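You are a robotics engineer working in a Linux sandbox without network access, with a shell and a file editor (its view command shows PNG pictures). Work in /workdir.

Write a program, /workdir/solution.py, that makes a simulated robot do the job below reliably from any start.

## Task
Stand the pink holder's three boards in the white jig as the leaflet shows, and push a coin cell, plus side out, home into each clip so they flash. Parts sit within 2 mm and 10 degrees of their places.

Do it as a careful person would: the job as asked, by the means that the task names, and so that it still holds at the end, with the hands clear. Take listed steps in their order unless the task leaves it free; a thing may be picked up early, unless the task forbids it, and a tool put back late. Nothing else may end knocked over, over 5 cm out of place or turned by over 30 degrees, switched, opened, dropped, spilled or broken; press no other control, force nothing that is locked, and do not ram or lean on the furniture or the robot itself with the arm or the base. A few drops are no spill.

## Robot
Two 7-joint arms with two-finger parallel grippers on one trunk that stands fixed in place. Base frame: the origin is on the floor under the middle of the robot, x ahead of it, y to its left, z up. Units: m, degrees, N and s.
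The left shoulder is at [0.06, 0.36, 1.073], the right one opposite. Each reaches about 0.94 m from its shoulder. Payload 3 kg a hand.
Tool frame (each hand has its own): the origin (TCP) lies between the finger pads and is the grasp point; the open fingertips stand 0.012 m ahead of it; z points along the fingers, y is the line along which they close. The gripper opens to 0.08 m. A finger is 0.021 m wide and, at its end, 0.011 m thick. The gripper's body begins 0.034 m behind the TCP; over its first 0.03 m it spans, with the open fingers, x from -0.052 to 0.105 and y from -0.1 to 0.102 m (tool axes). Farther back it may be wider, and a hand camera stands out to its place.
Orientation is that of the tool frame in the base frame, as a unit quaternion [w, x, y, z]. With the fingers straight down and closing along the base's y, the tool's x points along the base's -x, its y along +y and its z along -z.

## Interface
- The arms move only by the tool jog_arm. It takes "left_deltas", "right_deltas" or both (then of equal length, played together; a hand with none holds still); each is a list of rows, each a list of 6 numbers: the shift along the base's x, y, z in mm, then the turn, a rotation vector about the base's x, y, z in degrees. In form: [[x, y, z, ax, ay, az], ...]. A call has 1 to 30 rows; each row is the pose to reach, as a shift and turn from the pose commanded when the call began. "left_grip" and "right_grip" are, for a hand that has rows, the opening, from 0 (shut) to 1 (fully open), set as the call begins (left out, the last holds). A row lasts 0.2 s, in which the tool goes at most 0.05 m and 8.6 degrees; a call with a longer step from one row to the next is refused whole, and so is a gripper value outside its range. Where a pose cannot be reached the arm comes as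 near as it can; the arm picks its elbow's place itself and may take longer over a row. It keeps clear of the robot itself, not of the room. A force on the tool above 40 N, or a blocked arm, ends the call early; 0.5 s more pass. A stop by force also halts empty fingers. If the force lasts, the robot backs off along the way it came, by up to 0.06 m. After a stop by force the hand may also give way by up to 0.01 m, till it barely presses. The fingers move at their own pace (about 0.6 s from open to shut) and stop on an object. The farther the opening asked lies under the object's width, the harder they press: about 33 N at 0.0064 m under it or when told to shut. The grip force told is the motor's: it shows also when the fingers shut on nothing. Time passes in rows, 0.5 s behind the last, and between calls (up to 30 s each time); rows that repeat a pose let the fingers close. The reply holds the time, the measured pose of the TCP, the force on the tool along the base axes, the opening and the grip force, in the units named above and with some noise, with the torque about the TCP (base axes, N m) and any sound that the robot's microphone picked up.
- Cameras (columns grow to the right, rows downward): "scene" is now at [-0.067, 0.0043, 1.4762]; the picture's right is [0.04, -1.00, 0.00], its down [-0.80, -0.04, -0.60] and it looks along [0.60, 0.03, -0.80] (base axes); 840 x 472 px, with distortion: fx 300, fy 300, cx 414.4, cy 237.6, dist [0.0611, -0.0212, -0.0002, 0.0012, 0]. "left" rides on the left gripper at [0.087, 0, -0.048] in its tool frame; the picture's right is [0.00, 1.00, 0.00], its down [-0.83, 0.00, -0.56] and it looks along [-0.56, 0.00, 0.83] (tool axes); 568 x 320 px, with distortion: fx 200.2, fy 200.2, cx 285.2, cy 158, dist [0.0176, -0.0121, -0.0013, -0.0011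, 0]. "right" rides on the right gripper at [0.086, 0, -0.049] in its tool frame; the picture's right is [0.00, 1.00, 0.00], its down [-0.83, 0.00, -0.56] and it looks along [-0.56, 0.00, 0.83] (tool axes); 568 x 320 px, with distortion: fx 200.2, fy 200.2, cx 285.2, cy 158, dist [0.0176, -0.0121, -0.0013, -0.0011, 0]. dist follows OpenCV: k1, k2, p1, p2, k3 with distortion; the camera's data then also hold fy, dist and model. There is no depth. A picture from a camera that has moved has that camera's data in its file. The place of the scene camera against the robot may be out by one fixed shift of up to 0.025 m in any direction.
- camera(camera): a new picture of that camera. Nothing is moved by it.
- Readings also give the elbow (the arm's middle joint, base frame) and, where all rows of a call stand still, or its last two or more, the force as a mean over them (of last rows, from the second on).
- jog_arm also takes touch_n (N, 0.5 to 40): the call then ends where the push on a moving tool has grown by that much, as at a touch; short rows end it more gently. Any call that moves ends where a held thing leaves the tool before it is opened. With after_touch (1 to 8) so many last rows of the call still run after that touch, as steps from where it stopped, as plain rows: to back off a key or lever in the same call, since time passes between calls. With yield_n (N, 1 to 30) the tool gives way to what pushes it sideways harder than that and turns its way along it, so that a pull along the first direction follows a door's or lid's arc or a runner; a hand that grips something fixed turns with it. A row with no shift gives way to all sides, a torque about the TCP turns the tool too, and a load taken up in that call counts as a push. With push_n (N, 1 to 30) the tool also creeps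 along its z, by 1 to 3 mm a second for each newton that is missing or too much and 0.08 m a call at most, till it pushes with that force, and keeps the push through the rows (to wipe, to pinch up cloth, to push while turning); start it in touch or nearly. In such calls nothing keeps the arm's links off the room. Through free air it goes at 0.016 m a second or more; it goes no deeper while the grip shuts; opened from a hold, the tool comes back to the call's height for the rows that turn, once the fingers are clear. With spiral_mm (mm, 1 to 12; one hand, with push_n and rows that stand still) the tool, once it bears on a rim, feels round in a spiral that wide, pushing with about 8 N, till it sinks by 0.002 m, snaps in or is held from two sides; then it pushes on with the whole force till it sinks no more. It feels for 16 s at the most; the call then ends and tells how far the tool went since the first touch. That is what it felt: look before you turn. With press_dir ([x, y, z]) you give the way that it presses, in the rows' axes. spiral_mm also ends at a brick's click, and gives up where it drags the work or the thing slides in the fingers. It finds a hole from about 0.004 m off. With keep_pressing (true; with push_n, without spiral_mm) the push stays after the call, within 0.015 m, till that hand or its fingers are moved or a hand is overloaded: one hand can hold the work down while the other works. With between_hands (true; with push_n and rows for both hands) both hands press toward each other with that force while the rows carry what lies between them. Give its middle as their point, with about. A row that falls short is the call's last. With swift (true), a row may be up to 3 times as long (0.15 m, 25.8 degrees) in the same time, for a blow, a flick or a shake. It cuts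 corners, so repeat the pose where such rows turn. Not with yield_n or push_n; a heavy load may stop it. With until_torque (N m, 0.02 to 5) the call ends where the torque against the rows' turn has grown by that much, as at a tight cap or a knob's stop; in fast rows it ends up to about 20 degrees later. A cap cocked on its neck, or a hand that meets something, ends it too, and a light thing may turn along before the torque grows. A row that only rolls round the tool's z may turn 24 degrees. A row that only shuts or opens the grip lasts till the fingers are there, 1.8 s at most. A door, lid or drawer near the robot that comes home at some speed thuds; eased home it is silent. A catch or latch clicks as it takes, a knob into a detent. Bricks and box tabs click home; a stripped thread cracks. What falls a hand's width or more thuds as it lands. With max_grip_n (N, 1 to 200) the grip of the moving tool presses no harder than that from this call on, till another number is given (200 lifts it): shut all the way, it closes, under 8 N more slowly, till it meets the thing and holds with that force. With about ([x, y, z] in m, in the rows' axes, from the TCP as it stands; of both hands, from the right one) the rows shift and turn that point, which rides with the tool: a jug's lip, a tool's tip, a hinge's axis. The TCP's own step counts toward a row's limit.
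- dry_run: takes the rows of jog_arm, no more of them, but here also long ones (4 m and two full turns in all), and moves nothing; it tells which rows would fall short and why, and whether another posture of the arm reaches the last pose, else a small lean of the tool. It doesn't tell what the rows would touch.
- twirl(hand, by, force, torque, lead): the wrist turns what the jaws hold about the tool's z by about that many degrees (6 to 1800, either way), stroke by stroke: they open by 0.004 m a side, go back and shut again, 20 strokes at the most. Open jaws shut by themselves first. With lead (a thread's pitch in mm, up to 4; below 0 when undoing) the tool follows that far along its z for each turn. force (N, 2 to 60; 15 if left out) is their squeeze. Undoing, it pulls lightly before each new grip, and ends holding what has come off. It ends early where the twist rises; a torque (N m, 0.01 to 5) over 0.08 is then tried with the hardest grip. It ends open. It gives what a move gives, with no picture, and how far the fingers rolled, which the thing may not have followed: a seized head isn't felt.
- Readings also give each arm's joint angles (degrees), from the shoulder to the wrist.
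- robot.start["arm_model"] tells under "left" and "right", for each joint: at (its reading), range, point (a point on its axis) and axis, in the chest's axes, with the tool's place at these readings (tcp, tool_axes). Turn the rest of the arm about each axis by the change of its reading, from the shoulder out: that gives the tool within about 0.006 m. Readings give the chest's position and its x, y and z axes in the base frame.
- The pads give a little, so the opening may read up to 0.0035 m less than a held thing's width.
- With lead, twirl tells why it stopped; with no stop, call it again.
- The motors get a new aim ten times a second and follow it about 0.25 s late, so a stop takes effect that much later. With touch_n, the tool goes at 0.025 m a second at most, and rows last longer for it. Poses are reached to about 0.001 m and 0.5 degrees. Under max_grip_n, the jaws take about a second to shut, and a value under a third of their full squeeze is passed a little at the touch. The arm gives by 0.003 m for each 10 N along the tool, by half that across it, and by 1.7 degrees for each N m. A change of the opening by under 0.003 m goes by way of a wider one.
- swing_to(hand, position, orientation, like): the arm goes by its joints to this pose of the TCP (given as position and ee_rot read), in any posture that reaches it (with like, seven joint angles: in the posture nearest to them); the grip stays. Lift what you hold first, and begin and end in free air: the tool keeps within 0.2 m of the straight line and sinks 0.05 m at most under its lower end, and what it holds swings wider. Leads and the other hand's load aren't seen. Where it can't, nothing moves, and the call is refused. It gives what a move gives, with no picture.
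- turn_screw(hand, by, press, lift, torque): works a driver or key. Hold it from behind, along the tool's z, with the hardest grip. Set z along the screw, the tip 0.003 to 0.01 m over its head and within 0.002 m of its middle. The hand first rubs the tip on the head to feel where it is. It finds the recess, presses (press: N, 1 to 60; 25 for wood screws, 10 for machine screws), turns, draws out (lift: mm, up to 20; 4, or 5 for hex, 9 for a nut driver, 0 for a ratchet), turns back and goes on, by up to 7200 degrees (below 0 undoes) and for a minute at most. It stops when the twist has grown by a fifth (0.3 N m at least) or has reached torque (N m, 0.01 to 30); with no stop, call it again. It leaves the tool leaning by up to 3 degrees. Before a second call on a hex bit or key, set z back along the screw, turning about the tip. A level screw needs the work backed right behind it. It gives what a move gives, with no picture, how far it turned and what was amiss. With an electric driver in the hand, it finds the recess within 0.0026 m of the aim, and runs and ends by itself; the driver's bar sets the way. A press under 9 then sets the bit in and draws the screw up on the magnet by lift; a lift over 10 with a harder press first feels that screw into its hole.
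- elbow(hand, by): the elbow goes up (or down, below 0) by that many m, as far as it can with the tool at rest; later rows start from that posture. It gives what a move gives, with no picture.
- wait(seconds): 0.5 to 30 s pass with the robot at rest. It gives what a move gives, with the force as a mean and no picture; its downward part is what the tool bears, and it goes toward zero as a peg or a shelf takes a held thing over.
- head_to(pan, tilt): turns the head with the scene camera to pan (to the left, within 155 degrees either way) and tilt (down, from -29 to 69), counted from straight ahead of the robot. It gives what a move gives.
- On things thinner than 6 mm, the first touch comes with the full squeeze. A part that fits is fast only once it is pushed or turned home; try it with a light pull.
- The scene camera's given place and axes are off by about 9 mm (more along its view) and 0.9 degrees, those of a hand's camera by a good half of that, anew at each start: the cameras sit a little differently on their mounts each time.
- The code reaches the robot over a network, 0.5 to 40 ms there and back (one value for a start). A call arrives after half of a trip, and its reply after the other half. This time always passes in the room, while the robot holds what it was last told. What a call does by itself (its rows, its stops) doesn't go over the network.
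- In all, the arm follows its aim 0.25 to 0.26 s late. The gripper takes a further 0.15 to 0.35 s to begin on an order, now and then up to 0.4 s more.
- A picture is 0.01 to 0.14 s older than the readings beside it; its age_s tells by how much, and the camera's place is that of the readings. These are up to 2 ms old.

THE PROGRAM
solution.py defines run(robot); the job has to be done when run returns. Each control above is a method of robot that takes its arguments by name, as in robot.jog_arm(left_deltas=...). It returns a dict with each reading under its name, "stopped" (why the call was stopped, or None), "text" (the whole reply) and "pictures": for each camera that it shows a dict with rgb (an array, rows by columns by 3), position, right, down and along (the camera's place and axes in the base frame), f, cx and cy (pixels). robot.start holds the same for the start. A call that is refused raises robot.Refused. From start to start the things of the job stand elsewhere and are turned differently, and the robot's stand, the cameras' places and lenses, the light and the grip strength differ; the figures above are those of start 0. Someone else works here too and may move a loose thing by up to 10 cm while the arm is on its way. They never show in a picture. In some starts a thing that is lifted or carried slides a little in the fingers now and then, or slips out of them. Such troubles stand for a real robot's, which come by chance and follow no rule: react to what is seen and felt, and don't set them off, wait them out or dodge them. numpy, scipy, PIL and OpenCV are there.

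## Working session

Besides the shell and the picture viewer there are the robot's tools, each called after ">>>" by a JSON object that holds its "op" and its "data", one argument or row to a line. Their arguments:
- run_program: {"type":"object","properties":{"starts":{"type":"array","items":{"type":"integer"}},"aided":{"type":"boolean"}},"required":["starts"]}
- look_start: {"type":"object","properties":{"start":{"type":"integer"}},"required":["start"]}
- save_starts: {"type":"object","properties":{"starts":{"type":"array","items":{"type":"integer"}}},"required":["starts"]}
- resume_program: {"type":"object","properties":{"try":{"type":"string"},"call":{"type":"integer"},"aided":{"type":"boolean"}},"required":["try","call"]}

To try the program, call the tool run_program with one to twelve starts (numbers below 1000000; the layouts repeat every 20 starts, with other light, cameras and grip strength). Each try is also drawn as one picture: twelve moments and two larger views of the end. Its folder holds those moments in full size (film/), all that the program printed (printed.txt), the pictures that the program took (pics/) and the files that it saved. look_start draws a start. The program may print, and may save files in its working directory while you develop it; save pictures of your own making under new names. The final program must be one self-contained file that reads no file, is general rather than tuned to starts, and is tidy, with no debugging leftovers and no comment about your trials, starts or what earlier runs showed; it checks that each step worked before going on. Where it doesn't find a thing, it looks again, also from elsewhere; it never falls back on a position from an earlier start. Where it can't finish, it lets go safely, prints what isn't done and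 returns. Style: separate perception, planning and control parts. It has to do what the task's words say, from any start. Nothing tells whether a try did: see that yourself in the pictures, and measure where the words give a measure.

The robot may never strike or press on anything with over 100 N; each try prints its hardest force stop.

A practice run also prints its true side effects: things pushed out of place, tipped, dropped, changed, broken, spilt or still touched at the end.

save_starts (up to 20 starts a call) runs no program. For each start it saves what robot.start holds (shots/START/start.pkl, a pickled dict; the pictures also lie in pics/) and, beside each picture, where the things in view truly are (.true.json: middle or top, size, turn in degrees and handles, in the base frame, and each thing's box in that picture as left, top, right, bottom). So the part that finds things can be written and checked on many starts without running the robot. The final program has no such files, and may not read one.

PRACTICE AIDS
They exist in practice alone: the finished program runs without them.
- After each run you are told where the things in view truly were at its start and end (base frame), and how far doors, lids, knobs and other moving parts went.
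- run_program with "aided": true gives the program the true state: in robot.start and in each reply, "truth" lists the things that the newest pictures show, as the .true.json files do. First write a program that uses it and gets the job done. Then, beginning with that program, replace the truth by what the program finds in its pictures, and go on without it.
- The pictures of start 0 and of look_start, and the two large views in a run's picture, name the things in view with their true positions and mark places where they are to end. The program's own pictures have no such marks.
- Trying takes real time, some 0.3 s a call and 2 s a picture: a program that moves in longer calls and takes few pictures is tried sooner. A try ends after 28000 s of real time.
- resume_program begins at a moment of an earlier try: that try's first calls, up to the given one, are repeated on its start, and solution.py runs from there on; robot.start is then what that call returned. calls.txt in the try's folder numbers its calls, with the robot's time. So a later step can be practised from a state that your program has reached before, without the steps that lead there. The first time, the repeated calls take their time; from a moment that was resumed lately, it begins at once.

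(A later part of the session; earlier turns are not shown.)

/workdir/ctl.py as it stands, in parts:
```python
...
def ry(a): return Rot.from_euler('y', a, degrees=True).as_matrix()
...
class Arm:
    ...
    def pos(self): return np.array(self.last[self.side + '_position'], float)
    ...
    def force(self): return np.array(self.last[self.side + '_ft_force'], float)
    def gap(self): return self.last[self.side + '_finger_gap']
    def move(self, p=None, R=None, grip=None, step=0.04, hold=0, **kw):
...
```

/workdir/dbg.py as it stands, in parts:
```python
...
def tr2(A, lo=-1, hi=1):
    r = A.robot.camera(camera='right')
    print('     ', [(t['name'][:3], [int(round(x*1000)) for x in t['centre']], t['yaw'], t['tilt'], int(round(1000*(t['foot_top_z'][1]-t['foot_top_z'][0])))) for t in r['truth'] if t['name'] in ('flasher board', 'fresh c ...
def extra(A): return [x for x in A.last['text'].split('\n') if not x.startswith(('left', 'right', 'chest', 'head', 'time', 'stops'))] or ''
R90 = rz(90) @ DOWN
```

View /workdir/tmp/a.png

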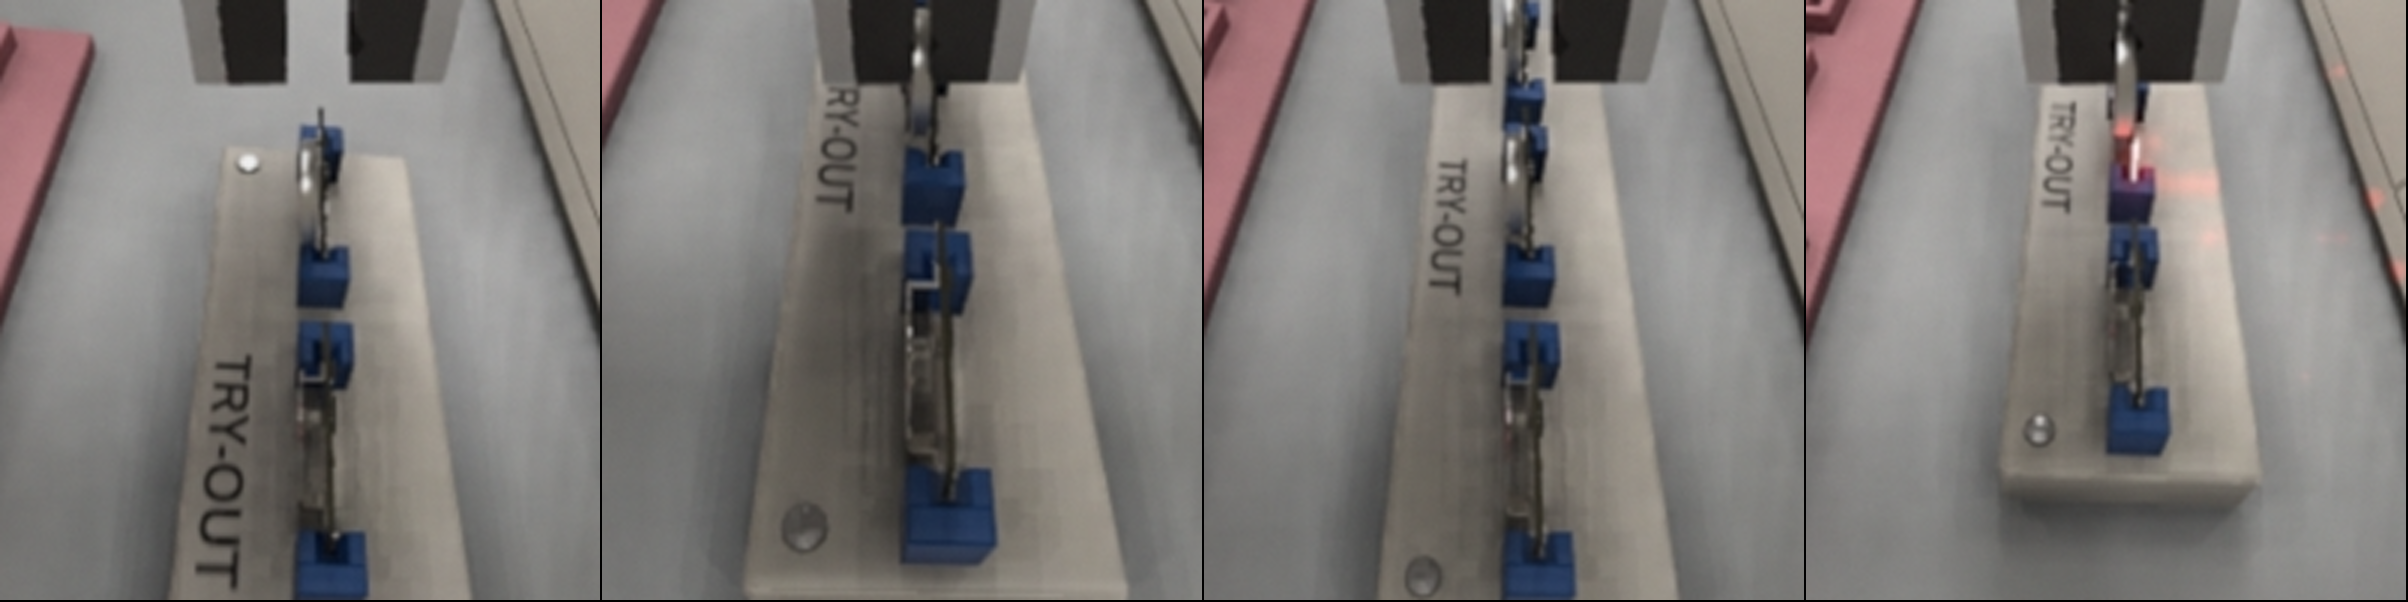

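```bash
cd /workdir; cat ctl.py dbg.py > solution.py; cat >> solution.py <<'EOF'
def run(robot):
    A = Arm(robot, 'right')
    T = ry(-5); u = np.array([0, -1., 0]); v = T @ [0, 0, 1.]; n = T @ [-1., 0, 0]; R = T @ R90
    a = np.radians(47); d = u * np.cos(a) + v * np.sin(a); e = -u * np.sin(a) + v * np.cos(a)
    B = np.array([d, e, n])
    if A.gap() > 0.005:
        C = np.array([504.8, 15, 776.3]) + 0.4 * u
        def pu(s): return (C + d * (s + 10) + n * (2.05 + 4) + u * 9 + v * 12) / 1000
        def rep(tag): print(tag, 'sen', B @ ((A.pos() - pu(0)) * 1000), 'F', B @ np.array(A.last.get('right_mean force', A.force())), extra(A))
        A.move(pu(14) + [0, 0, 0.02], R, grip=0.0, hold=2)
        A.move(pu(12), step=0.01, hold=2)
        for s in (11, 10, 9, 8, 7, 6, 5, 4):
            A.move(pu(s), step=0.002, hold=2); rep(' p%d' % s)
        A.move(pu(14), step=0.01); A.move(A.p + v * 0.025); tr2(A)
    else:
        C = np.array([504.8, 71.2, 776.3]) + 0.4 * u
        def at(s, off, ee=0.7): return (C + d * (s - 4) + e * ee + n * (2.05 + off) + v * 17) / 1000
        def rep(tag): print(tag, 'sen', B @ ((A.pos() - at(20, 0, 0)) * 1000), 'F', B @ np.array(A.last.get('right_mean force', A.force())), extra(A))
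        A.move(at(45, 0.5), R)
        A.move(at(33, 0.5), step=0.005, hold=1)
        for s in (31, 30, 29, 28, 26, 24, 22, 20, 19, 18):
            A.move(at(s, 0.5), step=0.001, hold=2); rep(' pusher s%d' % s)
            if np.linalg.norm(A.force()) > 12: break
        A.move(at(45, 0.5)); tr2(A)
EOF
```

```text
(no output)
```

>>> {"op": "resume_program", "data": {
  "try": "025_start0",
  "call": 101,
  "aided": true
}}

```text
start 0: the program ran to its end; ended at 170 s after 13 calls; force stops 0; side effects: none; picture: runs/026_start0/film.png
truly, at the start (base frame, m): flasher board middle [0.41, -0.02, 0.768], turned 0.0 degrees; fresh coin cell middle [0.41, 0.13, 0.768], turned -90.0 degrees; flasher board middle [0.41, -0.06, 0.768], turned -180.0 degrees; fresh coin cell middle [0.41, 0.085, 0.768], turned -90.0 degrees; flasher board middle [0.41, -0.1, 0.768], turned 0.0 degrees; fresh coin cell middle [0.41, 0.04, 0.768], turned -90.0 degrees; leaflet middle [0.671, 0.015, 0.883], turned -90.0 degrees; strip of 14 circuit boards middle [0.822, 0.264, 0.753], turned -93.0 degrees; strip of 13 circuit boards middle [0.816, 0.333, 0.777], turned 74.0 degrees; strip of 11 circuit boards middle [0.795, 0.368, 0.774], turned 87.0 degrees; strip of 13 circuit boards middle [0.837, 0.304, 0.765], turned -94.0 degrees; strip of 13 circuit boards middle [0.835, 0.293, 0.759], turned 88.0 degrees; strip of 14 circuit boards middle [0.829, 0.34, 0.766], turned -91.0 degrees; strip of 14 circuit boards middle [0.843, 0.3, 0.753], turned -92.0 degrees; strip of 14 circuit boards middle [0.84, 0.335, 0.759], turned 91.0 degrees; strip of 14 circuit boards middle [0.821, 0.369, 0.762], turned 94.0 degrees
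truly, at the end (base frame, m): flasher board middle [0.503, 0.071, 0.776], turned -90.0 degrees; fresh coin cell middle [0.501, 0.064, 0.783], turned -92.0 degrees; flasher board middle [0.503, 0.015, 0.776], turned -90.0 degrees; fresh coin cell middle [0.501, 0.009, 0.785], turned -97.0 degrees; flasher board middle [0.503, -0.041, 0.776], turned -90.0 degrees; fresh coin cell middle [0.41, 0.04, 0.768], turned -90.0 degrees; leaflet middle [0.671, 0.015, 0.883], turned -90.0 degrees; plug charger middle [0.615, 0.585, 0.762], turned 105.0 degrees; parts tray middle [0.86, -0.06, 0.767], turned 87.0 degrees; strip of 14 circuit boards middle [0.822, 0.264, 0.753], turned -93.0 degrees
 p11 sen [12.2  1.   0.3] F [-0.4 -0.1  0. ] 
 p10 sen [11.5  0.4  0.3] F [ 0.2 -0.1 -0.2] 
 p9 sen [10.6  0.3  0.2] F [ 1.5  0.3 -0.1] 
 p8 sen [10.1  0.6  0.1] F [3.8 0.2 0.1] 
 p7 sen [9.9 0.9 0.1] F [6.  0.5 0.7] 
 p6 sen [ 9.7  1.4 -0.2] F [ 8.1 -0.2  0.6] 
 p5 sen [ 9.5  1.3 -0.8] F [10.5  0.5  1. ] 
 p4 sen [ 9.5  1.4 -1.4] F [14.2  0.2  1.5] 
      [('fla', [503, 71, 776], -90.0, 95, 21), ('fre', [501, 64, 783], -92.0, 97, 21), ('fla', [503, 15, 776], -90.0, 95, 21), ('fre', [501, 9, 785], -97.0, 96, 28), ('fla', [503, -41, 776], -90.0, 95, 21)]
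```

>>> {"op": "resume_program", "data": {
  "try": "025_start0",
  "call": 115,
  "aided": true
}}

```text
start 0: the program ran to its end; ended at 191 s after 14 calls; force stops 0; side effects: try cell3 is still touched; picture: runs/027_start0/film.png
truly, at the start (base frame, m): flasher board middle [0.41, -0.02, 0.768], turned 0.0 degrees; fresh coin cell middle [0.41, 0.13, 0.768], turned -90.0 degrees; flasher board middle [0.41, -0.06, 0.768], turned -180.0 degrees; fresh coin cell middle [0.41, 0.085, 0.768], turned -90.0 degrees; flasher board middle [0.41, -0.1, 0.768], turned 0.0 degrees; fresh coin cell middle [0.41, 0.04, 0.768], turned -90.0 degrees; leaflet middle [0.671, 0.015, 0.883], turned -90.0 degrees; strip of 14 circuit boards middle [0.822, 0.264, 0.753], turned -93.0 degrees; strip of 13 circuit boards middle [0.816, 0.333, 0.777], turned 74.0 degrees; strip of 11 circuit boards middle [0.795, 0.368, 0.774], turned 87.0 degrees; strip of 13 circuit boards middle [0.837, 0.304, 0.765], turned -94.0 degrees; strip of 13 circuit boards middle [0.835, 0.293, 0.759], turned 88.0 degrees; strip of 14 circuit boards middle [0.829, 0.34, 0.766], turned -91.0 degrees; strip of 14 circuit boards middle [0.843, 0.3, 0.753], turned -92.0 degrees; strip of 14 circuit boards middle [0.84, 0.335, 0.759], turned 91.0 degrees; strip of 14 circuit boards middle [0.821, 0.369, 0.762], turned 94.0 degrees
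truly, at the end (base frame, m): flasher board middle [0.503, 0.071, 0.776], turned -90.0 degrees; fresh coin cell middle [0.502, 0.067, 0.779], turned -91.0 degrees; flasher board middle [0.503, 0.016, 0.776], turned -90.0 degrees; fresh coin cell middle [0.502, 0.016, 0.776], turned -95.0 degrees; flasher board middle [0.503, -0.041, 0.776], turned -90.0 degrees; fresh coin cell middle [0.499, 0.042, 0.811], turned -90.0 degrees; leaflet middle [0.671, 0.015, 0.883], turned -90.0 degrees; plug charger middle [0.615, 0.585, 0.762], turned 105.0 degrees; parts tray middle [0.86, -0.06, 0.767], turned 87.0 degrees; strip of 14 circuit boards middle [0.822, 0.264, 0.753], turned -93.0 degrees; strip of 13 circuit boards middle [0.835, 0.293, 0.759], turned 88.0 degrees; strip of 13 circuit boards middle [0.837, 0.304, 0.765], turned -94.0 degrees; strip of 13 circuit boards middle [0.816, 0.333, 0.777], turned 74.0 degrees; strip of 14 circuit boards middle [0.843, 0.3, 0.753], turned -92.0 degrees; strip of 11 circuit boards middle [0.795, 0.368, 0.774], turned 87.0 degrees; strip of 14 circuit boards middle [0.829, 0.34, 0.766], turned -91.0 degrees
 pusher s31 sen [11.5  1.1  0.5] F [ 0.1  0.1 -0.1] 
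 pusher s30 sen [10.2  1.   0.5] F [0.1 0.1 0.2] 
 pusher s29 sen [9.6 1.9 0.4] F [-0.   0.1 -0.3] 
 pusher s28 sen [8.8 1.1 0.9] F [-0.2 -0.2  0.1] 
 pusher s26 sen [6.6 1.6 0.2] F [-0.1 -0.2 -0.1] 
 pusher s24 sen [4.6 1.8 0.1] F [ 0.2  0.1 -0.1] 
 pusher s22 sen [3.4 1.4 0.1] F [ 4.4 -0.5  0.2] 
 pusher s20 sen [ 3.3  1.6 -0.4] F [10.5  0.6  0.9] 
 pusher s19 sen [ 3.2  1.7 -0.1] F [11.5 -0.5  0. ] 
 pusher s18 sen [ 3.3  1.5 -0.7] F [14.2  0.3  1.3] 
      [('fla', [503, 71, 776], -90.0, 95, 21), ('fre', [502, 67, 779], -91.0, 95, 21), ('fla', [503, 16, 776], -90.0, 95, 21), ('fre', [502, 16, 776], -95.0, 95, 28), ('fla', [503, -41, 776], -90.0, 95, 21), ('fre', [499, 42, 811], -90.0, 95, 20)]
```

```bash
cd /workdir; cat ctl.py dbg.py > solution.py; cat >> solution.py <<'EOF'
def run(robot):
    A = Arm(robot, 'right')
    T = ry(-5); u = np.array([0, -1., 0]); v = T @ [0, 0, 1.]; n = T @ [-1., 0, 0]; R = T @ R90
    a = np.radians(47); d = u * np.cos(a) + v * np.sin(a); e = -u * np.sin(a) + v * np.cos(a)
    B = np.array([d, e, n])
    for ys, grip, noff, mode in [(-41.2, 0.1, 4 + 4, 'slow'), (15, 0.3, 12 + 9, 'slow'), (71.2, 0.1, 4 + 4, 'tap')]:
        C = np.array([504.8, ys, 776.3]) + 0.4 * u
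        def pu(s): return (C + d * (s + 10) + n * (2.05 + noff) + u * 9 + v * 12) / 1000
        def rep(tag): print(tag, 'sen', B @ ((A.pos() - pu(0)) * 1000), 'F', B @ np.array(A.last.get('right_mean force', A.force())), A.gap(), A.last['right_finger_force'], extra(A))
        A.move(pu(14) + [0, 0, 0.02], R, grip=grip, hold=3)
        A.move(pu(12), step=0.01, hold=2); rep(mode)
        if mode == 'slow':
            for s in (10, 9, 8, 7, 6, 5, 4):
                A.move(pu(s), step=0.001, hold=2); rep(' p%d' % s)
        else:
            s = 10
            for k in range(4):
                A.move(pu(s + 6), hold=3)
                A.move(pu(s - 4), hold=2); rep(' tap')
                s = B[0] @ ((A.pos() - pu(0)) * 1000)
                if s < 6: break
        A.move(pu(14), step=0.01); A.move(A.p + v * 0.025); tr2(A)
EOF
```

```text
(no output)
```

>>> {"op": "resume_program", "data": {
  "try": "013_start0",
  "call": 102,
  "aided": true
}}

```text
start 0: the program ran to its end; ended at 199 s after 37 calls; force stops 0; side effects: none; picture: runs/028_start0/film.png
truly, at the start (base frame, m): flasher board middle [0.41, -0.02, 0.768], turned 0.0 degrees; fresh coin cell middle [0.41, 0.13, 0.768], turned -90.0 degrees; flasher board middle [0.41, -0.06, 0.768], turned -180.0 degrees; fresh coin cell middle [0.41, 0.085, 0.768], turned -90.0 degrees; flasher board middle [0.41, -0.1, 0.768], turned 0.0 degrees; fresh coin cell middle [0.41, 0.04, 0.768], turned -90.0 degrees; leaflet middle [0.671, 0.015, 0.883], turned -90.0 degrees; strip of 14 circuit boards middle [0.822, 0.264, 0.753], turned -93.0 degrees; strip of 13 circuit boards middle [0.816, 0.333, 0.777], turned 74.0 degrees; strip of 11 circuit boards middle [0.795, 0.368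, 0.774], turned 87.0 degrees; strip of 13 circuit boards middle [0.837, 0.304, 0.765], turned -94.0 degrees; strip of 13 circuit boards middle [0.835, 0.293, 0.759], turned 88.0 degrees; strip of 14 circuit boards middle [0.829, 0.34, 0.766], turned -91.0 degrees; strip of 14 circuit boards middle [0.843, 0.3, 0.753], turned -92.0 degrees; strip of 14 circuit boards middle [0.84, 0.335, 0.759], turned 91.0 degrees; strip of 14 circuit boards middle [0.821, 0.369, 0.762], turned 94.0 degrees
truly, at the end (base frame, m): flasher board middle [0.503, 0.071, 0.776], turned -90.0 degrees; fresh coin cell middle [0.501, 0.064, 0.783], turned -92.0 degrees; flasher board middle [0.503, 0.016, 0.776], turned -90.0 degrees; fresh coin cell middle [0.501, 0.008, 0.783], turned -92.0 degrees; flasher board middle [0.503, -0.041, 0.776], turned -90.0 degrees; fresh coin cell middle [0.501, -0.048, 0.783], turned -91.0 degrees; leaflet middle [0.671, 0.015, 0.883], turned -90.0 degrees; plug charger middle [0.615, 0.585, 0.762], turned 105.0 degrees; strip of 14 circuit boards middle [0.822, 0.264, 0.753], turned -93.0 degrees; strip of 13 circuit boards middle [0.835, 0.293, 0.759], turned 88.0 degrees; strip of 13 circuit boards middle [0.837, 0.304, 0.765], turned -94.0 degrees; strip of 13 circuit boards middle [0.816, 0.333, 0.777], turned 74.0 degrees; strip of 14 circuit boards middle [0.843, 0.3, 0.753], turned -92.0 degrees; strip of 11 circuit boards middle [0.795, 0.368, 0.774], turned 87.0 degrees
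slow sen [12.2 -0.2  0.1] F [ 0.1 -0.1 -0.2] 0.008 0.0 
 p10 sen [10.8  0.1  0.1] F [-0.3 -0.1  0. ] 0.008 0.0 
 p9 sen [10.1  0.3  0.1] F [ 2.9 -0.2 -0.3] 0.008 0.3 
 p8 sen [10.   0.4  0.1] F [ 4.2  0.1 -0.1] 0.008 0.1 
 p7 sen [ 9.3  0.8 -0.3] F [ 8.1 -0.1  0.7] 0.008 0.0 
 p6 sen [ 9.3  0.9 -1.1] F [11.2  0.5  1.2] 0.0079 0.0 
 p5 sen [ 9.1  1.3 -1.6] F [14.4  0.2  1.2] 0.0079 0.1 
 p4 sen [ 9.   1.1 -2.6] F [17.   1.   1.5] 0.0079 0.0 
      [('fla', [503, 71, 776], -90.0, 95, 21), ('fre', [502, 64, 783], -91.0, 97, 20), ('fla', [503, 16, 776], -90.0, 95, 21), ('fre', [502, 8, 783], -90.0, 96, 21), ('fla', [503, -41, 776], -90.0, 95, 21), ('fre', [501, -48, 783], -91.0, 97, 21)]
slow sen [12.2 -0.4 -0.3] F [ 0.2  0.2 -0.1] 0.0241 0.0 
 p10 sen [10.5 -0.  -0.4] F [-0.   0.6 -0.1] 0.0241 0.1 
 p9 sen [ 9.4  0.3 -0.4] F [ 2.8 -0.   0. ] 0.0241 0.0 
 p8 sen [ 9.1  0.4 -0.4] F [4.2 0.  0.2] 0.0241 0.1 
 p7 sen [ 8.7  0.4 -0.5] F [6.3 0.6 0.5] 0.0241 0.1 
 p6 sen [ 8.6  0.6 -0.8] F [ 8.3 -0.   0.3] 0.0239 0.0 
 p5 sen [ 8.4  0.6 -1.1] F [10.3  0.7  1.2] 0.0238 0.1 
 p4 sen [ 7.7  0.5 -1.5] F [12.1 -0.1  1.5] 0.0238 0.0 
      [('fla', [503, 71, 776], -90.0, 95, 21), ('fre', [502, 64, 783], -91.0, 97, 20), ('fla', [503, 16, 776], -90.0, 95, 21), ('fre', [501, 8, 783], -92.0, 97, 21), ('fla', [503, -41, 776], -90.0, 95, 21), ('fre', [501, -48, 783], -91.0, 97, 21)]
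tap sen [12.1  0.3 -0.3] F [ 0.  -0.6 -0. ] 0.008 0.0 
 tap sen [ 9.4  1.4 -2.1] F [10.5  0.1  0.8] 0.0079 0.0 
 tap sen [ 9.1  1.4 -2. ] F [12.1  0.9  0.2] 0.0079 0.2 
 tap sen [ 9.1  1.2 -2. ] F [13.1 -0.   0.9] 0.0079 0.0 
 tap sen [ 9.4  1.3 -2.5] F [12.4  0.7  0.7] 0.0079 0.1 
      [('fla', [503, 71, 776], -90.0, 95, 21), ('fre', [501, 64, 783], -92.0, 97, 21), ('fla', [503, 16, 776], -90.0, 95, 21), ('fre', [501, 8, 783], -92.0, 97, 21), ('fla', [503, -41, 776], -90.0, 95, 21), ('fre', [501, -48, 783], -91.0, 97, 21)]
```

```bash
cd /workdir && ls -la && cat ctl.py dbg.py && ls runs
```

```text
total 80
drwxr-xr-x  7 agent agent 4096 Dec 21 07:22 .
drwxr-xr-x 22 root  root  4096 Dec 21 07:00 ..
-rw-r--r--  1 agent agent 4999 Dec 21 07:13 ba.py
-rw-r--r--  1 agent agent 1420 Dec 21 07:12 ba2.py
-rw-r--r--  1 agent agent  707 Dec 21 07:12 ba3.py
-rw-r--r--  1 agent agent  908 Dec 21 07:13 ba4.py
-rw-r--r--  1 agent agent  525 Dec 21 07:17 ba5.py
-rw-r--r--  1 agent agent 2386 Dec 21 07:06 ctl.py
-rw-r--r--  1 agent agent 1341 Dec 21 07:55 dbg.py
-rw-r--r--  1 agent agent  920 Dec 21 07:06 geo.py
-rw-r--r--  1 agent agent  665 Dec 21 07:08 mont.py
drwxr-xr-x  2 agent agent 4096 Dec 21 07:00 pics
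-rw-r--r--  1 agent agent 1138 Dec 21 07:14 rect.py
drwxr-xr-x 29 agent agent 4096 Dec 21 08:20 runs
drwxr-xr-x 22 agent agent 4096 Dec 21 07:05 shots
-rw-r--r--  1 agent agent 4995 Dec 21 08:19 solution.py
drwxr-xr-x  3 agent agent 4096 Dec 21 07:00 start0
drwxr-xr-x  2 agent agent 4096 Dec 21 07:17 tmp
import numpy as np, pickle
from scipy.spatial.transform import Rotation as Rot

def quat_to_R(q):
    return Rot.from_quat([q[1], q[2], q[3], q[0]]).as_matrix()
DOWN = np.diag([-1.0, 1.0, -1.0])
def rz(a): return Rot.from_euler('z', a, degrees=True).as_matrix()
def ry(a): return Rot.from_euler('y', a, degrees=True).as_matrix()
def rx(a): return Rot.from_euler('x', a, degrees=True).as_matrix()

class Arm:
    def __init__(self, robot, side):
        self.robot, self.side = robot, side
        self.last = robot.start
        self.sync()
    def sync(self):
        self.p = self.pos().copy(); self.R = self.rot()
    def pos(self): return np.array(self.last[self.side + '_position'], float)
    def rot(self): return quat_to_R(self.last[self.side + '_ee_rot'])
    def force(self): return np.array(self.last[self.side + '_ft_force'], float)
    def gap(self): return self.last[self.side + '_finger_gap']
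    def move(self, p=None, R=None, grip=None, step=0.04, hold=0, **kw):
        p = self.p if p is None else np.array(p, float)
        R = self.R if R is None else R
        while True:
            d = p - self.p
            rv = Rot.from_matrix(R @ self.R.T).as_rotvec(degrees=True)
            n = max(1, int(np.ceil(max(np.linalg.norm(d) / step, np.linalg.norm(rv) / 8.0))))
            m = min(n, 30 - hold)
            rows = [list(np.r_[d * 1000, rv] * (i + 1) / n) for i in range(m)]
            rows += [rows[-1]] * hold
            a = {self.side + '_deltas': [[float(v) for v in r] for r in rows]}
            if grip is not None: a[self.side + '_grip'] = grip
            self.last = self.robot.jog_arm(**a, **kw)
            if self.last['stopped']:
                print('stopped', self.last['stopped']); self.sync(); return self.last
            self.p = self.p + d * m / n
            self.R = Rot.from_rotvec(rv * m / n, degrees=True).as_matrix() @ self.R
            if m == n: return self.last
    def pic(self, name=None):
        r = self.robot.camera(camera=self.side)
        pic = r['pictures'][self.side]
        pic['tcp'] = np.array(r.get(self.side + '_position', self.pos())); pic['quat'] = r.get(self.side + '_ee_rot', self.last[self.side + '_ee_rot'])
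        if name: pickle.dump(pic, open(name + '.pkl', 'wb'))
        return pic
    def cam_at(self, c, R, **kw):
        return self.move(np.array(c) - R @ np.array([0.087, 0, -0.048]), R, **kw)

np.set_printoptions(precision=1, suppress=True, linewidth=200)
def st(A, tag):
    l = A.last
    extra = [x for x in l['text'].split('\n') if not x.startswith(('left', 'right', 'chest', 'head', 'time'))]
    print(tag, 'pos', A.pos() * 1000, 'd', (A.pos() - A.p) * 1000, 'F', np.array(l.get('right_mean force', A.force())), 'gap', A.gap(), l['right_finger_force'], l['stopped'] or '', extra or '')
def tr(A, name=None):
    r = A.robot.camera(camera='right')
    pic = r['pictures']['right']; pic['tcp'] = A.pos(); pic['quat'] = A.last['right_ee_rot']
    if name: pickle.dump(pic, open(name + '.pkl', 'wb'))
    for t in r['truth']:
        if t['name'] in ('flasher board', 'fresh coin cell') and (t['centre'][0] > 0.42 or t['centre'][2] != 0.768): print('    ', t['name'], t['centre'], t['yaw'], t['tilt'], t['foot_top_z'])
def tr2(A, lo=-1, hi=1):
    r = A.robot.camera(camera='right')
    print('     ', [(t['name'][:3], [int(round(x*1000)) for x in t['centre']], t['yaw'], t['tilt'], int(round(1000*(t['foot_top_z'][1]-t['foot_top_z'][0])))) for t in r['truth'] if t['name'] in ('flasher board', 'fresh coin cell') and lo < t['centre'][1] < hi and t['centre'][0] > 0.45])
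def extra(A): return [x for x in A.last['text'].split('\n') if not x.startswith(('left', 'right', 'chest', 'head', 'time', 'stops'))] or ''
R90 = rz(90) @ DOWN
002_start0
003_start0
004_start0
005_start0
006_start0
007_start0
008_start0
009_start0
010_start0
011_start0
012_start0
013_start0
014_start0
015_start0
016_start0
017_start0
018_start0
019_start0
020_start0
021_start0
022_start0
023_start0
024_start0
025_start0
026_start0
027_start0
028_start0
```

```bash
cd /workdir && cat runs/013_start0/solution.py 2>/dev/null | tail -120; ls runs/013_start0
```

```text
import numpy as np, pickle
from scipy.spatial.transform import Rotation as Rot

def quat_to_R(q):
    return Rot.from_quat([q[1], q[2], q[3], q[0]]).as_matrix()
DOWN = np.diag([-1.0, 1.0, -1.0])
def rz(a): return Rot.from_euler('z', a, degrees=True).as_matrix()
def ry(a): return Rot.from_euler('y', a, degrees=True).as_matrix()
def rx(a): return Rot.from_euler('x', a, degrees=True).as_matrix()

class Arm:
    def __init__(self, robot, side):
        self.robot, self.side = robot, side
        self.last = robot.start
        self.sync()
    def sync(self):
        self.p = self.pos().copy(); self.R = self.rot()
    def pos(self): return np.array(self.last[self.side + '_position'], float)
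    def rot(self): return quat_to_R(self.last[self.side + '_ee_rot'])
    def force(self): return np.array(self.last[self.side + '_ft_force'], float)
    def gap(self): return self.last[self.side + '_finger_gap']
    def move(self, p=None, R=None, grip=None, step=0.04, hold=0, **kw):
        p = self.p if p is None else np.array(p, float)
        R = self.R if R is None else R
        while True:
            d = p - self.p
            rv = Rot.from_matrix(R @ self.R.T).as_rotvec(degrees=True)
            n = max(1, int(np.ceil(max(np.linalg.norm(d) / step, np.linalg.norm(rv) / 8.0))))
            m = min(n, 30 - hold)
            rows = [list(np.r_[d * 1000, rv] * (i + 1) / n) for i in range(m)]
            rows += [rows[-1]] * hold
            a = {self.side + '_deltas': [[float(v) for v in r] for r in rows]}
            if grip is not None: a[self.side + '_grip'] = grip
            self.last = self.robot.jog_arm(**a, **kw)
            if self.last['stopped']:
                print('stopped', self.last['stopped']); self.sync(); return self.last
            self.p = self.p + d * m / n
            self.R = Rot.from_rotvec(rv * m / n, degrees=True).as_matrix() @ self.R
            if m == n: return self.last
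    def pic(self, name=None):
        r = self.robot.camera(camera=self.side)
        pic = r['pictures'][self.side]
        pic['tcp'] = np.array(r.get(self.side + '_position', self.pos())); pic['quat'] = r.get(self.side + '_ee_rot', self.last[self.side + '_ee_rot'])
        if name: pickle.dump(pic, open(name + '.pkl', 'wb'))
        return pic
    def cam_at(self, c, R, **kw):
        return self.move(np.array(c) - R @ np.array([0.087, 0, -0.048]), R, **kw)

np.set_printoptions(precision=1, suppress=True, linewidth=200)
def st(A, tag):
    l = A.last
    extra = [x for x in l['text'].split('\n') if not x.startswith(('left', 'right', 'chest', 'head', 'time'))]
    print(tag, 'pos', A.pos() * 1000, 'd', (A.pos() - A.p) * 1000, 'F', np.array(l.get('right_mean force', A.force())), 'gap', A.gap(), l['right_finger_force'], l['stopped'] or '', extra or '')
def tr(A, name=None):
    r = A.robot.camera(camera='right')
    pic = r['pictures']['right']; pic['tcp'] = A.pos(); pic['quat'] = A.last['right_ee_rot']
    if name: pickle.dump(pic, open(name + '.pkl', 'wb'))
    for t in r['truth']:
        if t['name'] in ('flasher board', 'fresh coin cell') and (t['centre'][0] > 0.42 or t['centre'][2] != 0.768): print('    ', t['name'], t['centre'], t['yaw'], t['tilt'], t['foot_top_z'])

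def run(robot):
    L = Arm(robot, 'left'); A = Arm(robot, 'right')
    L.move([0.42, 0.55, 1.05])
    R90 = rz(90) @ DOWN
    A.move([0.45, -0.1, 0.95], R90)
    for y, yaw, ys in [(-0.02, 179.9, 0.0712), (-0.06, 0, 0.015), (-0.1, 179.9, -0.0412)]:
        A.move([0.41, y, 0.82], rz(yaw) @ DOWN, grip=0.2)
        A.move([0.41, y, 0.7805], step=0.01, hold=1)
        A.move(grip=0.0, hold=4)
        A.move([0.41, y, 0.82], step=0.01)
        A.move([0.504, ys, 0.82], R90)
        A.move([0.504, ys, 0.80], step=0.005)
        A.move([0.504, ys, 0.788], step=0.002, hold=2); st(A, 'in')
        A.move([0.504, ys, 0.781], step=0.002, hold=3); st(A, 'press')
        A.move([0.504, ys, 0.788], step=0.002, hold=1)
        A.move(grip=0.2, hold=3)
        A.move([0.504, ys, 0.82], step=0.01)
    tr(A)
    for y, ys, lean in [(0.13, 0.0712, 5), (0.085, 0.015, 0), (0.04, -0.0412, -3)]:
        T = ry(-lean); u = np.array([0, -1., 0]); v = T @ [0, 0, 1.]; n = T @ [-1., 0, 0]; R = T @ R90
        C = np.array([505.2 - 0.08 * lean, ys * 1000, 776.3]) + 0.4 * u
        a = np.radians(47); d = u * np.cos(a) + v * np.sin(a); e = -u * np.sin(a) + v * np.cos(a)
        def at(s, off, ee=0.0): return (C + d * s + e * ee + n * (2.05 + off) + v * 17) / 1000
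        B = np.array([d, e, n])
        def rep(tag): print(tag, 'sen', B @ ((A.pos() - at(0, 0, 0)) * 1000), 'F', B @ np.array(A.last.get('right_mean force', A.force())), [x for x in A.last['text'].split('\n') if not x.startswith(('left', 'right', 'chest', 'head', 'time'))] or '')
        A.move([0.41, y, 0.82], R90, grip=0.15)
        A.move([0.41, y, 0.785], step=0.01, hold=1)
        A.move(grip=0.0, hold=4)
        A.move([0.41, y, 0.825], step=0.01)
        A.move(at(40, 3), R)
        A.move(at(21, 3), step=0.005, hold=1)
        A.move(at(21, -0.2), hold=1)
        A.move(at(10, -0.2), step=0.001, hold=2); rep('at10')
        for s in (8, 6, 4):
            A.move(at(s, 0), step=0.001, hold=2); rep(' s%d' % s)
        A.move(at(9, 0))
        A.move(grip=0.12, hold=3)
        A.move(A.p + v * 0.015, step=0.005)
        def pu(s): return (C + d * s + n * (2.05 + 4) + v * 22 + u * 2) / 1000
        A.move(pu(16), grip=0.0, hold=4)
        for s in (6, 2, -2, -6):
            A.move(pu(s), step=0.002, hold=2); rep(' p%d' % s)
        A.move(pu(6)); A.move(A.p + v * 0.025); tr(A)
calls.txt
film
film.png
pics
printed.txt
solution.py
```

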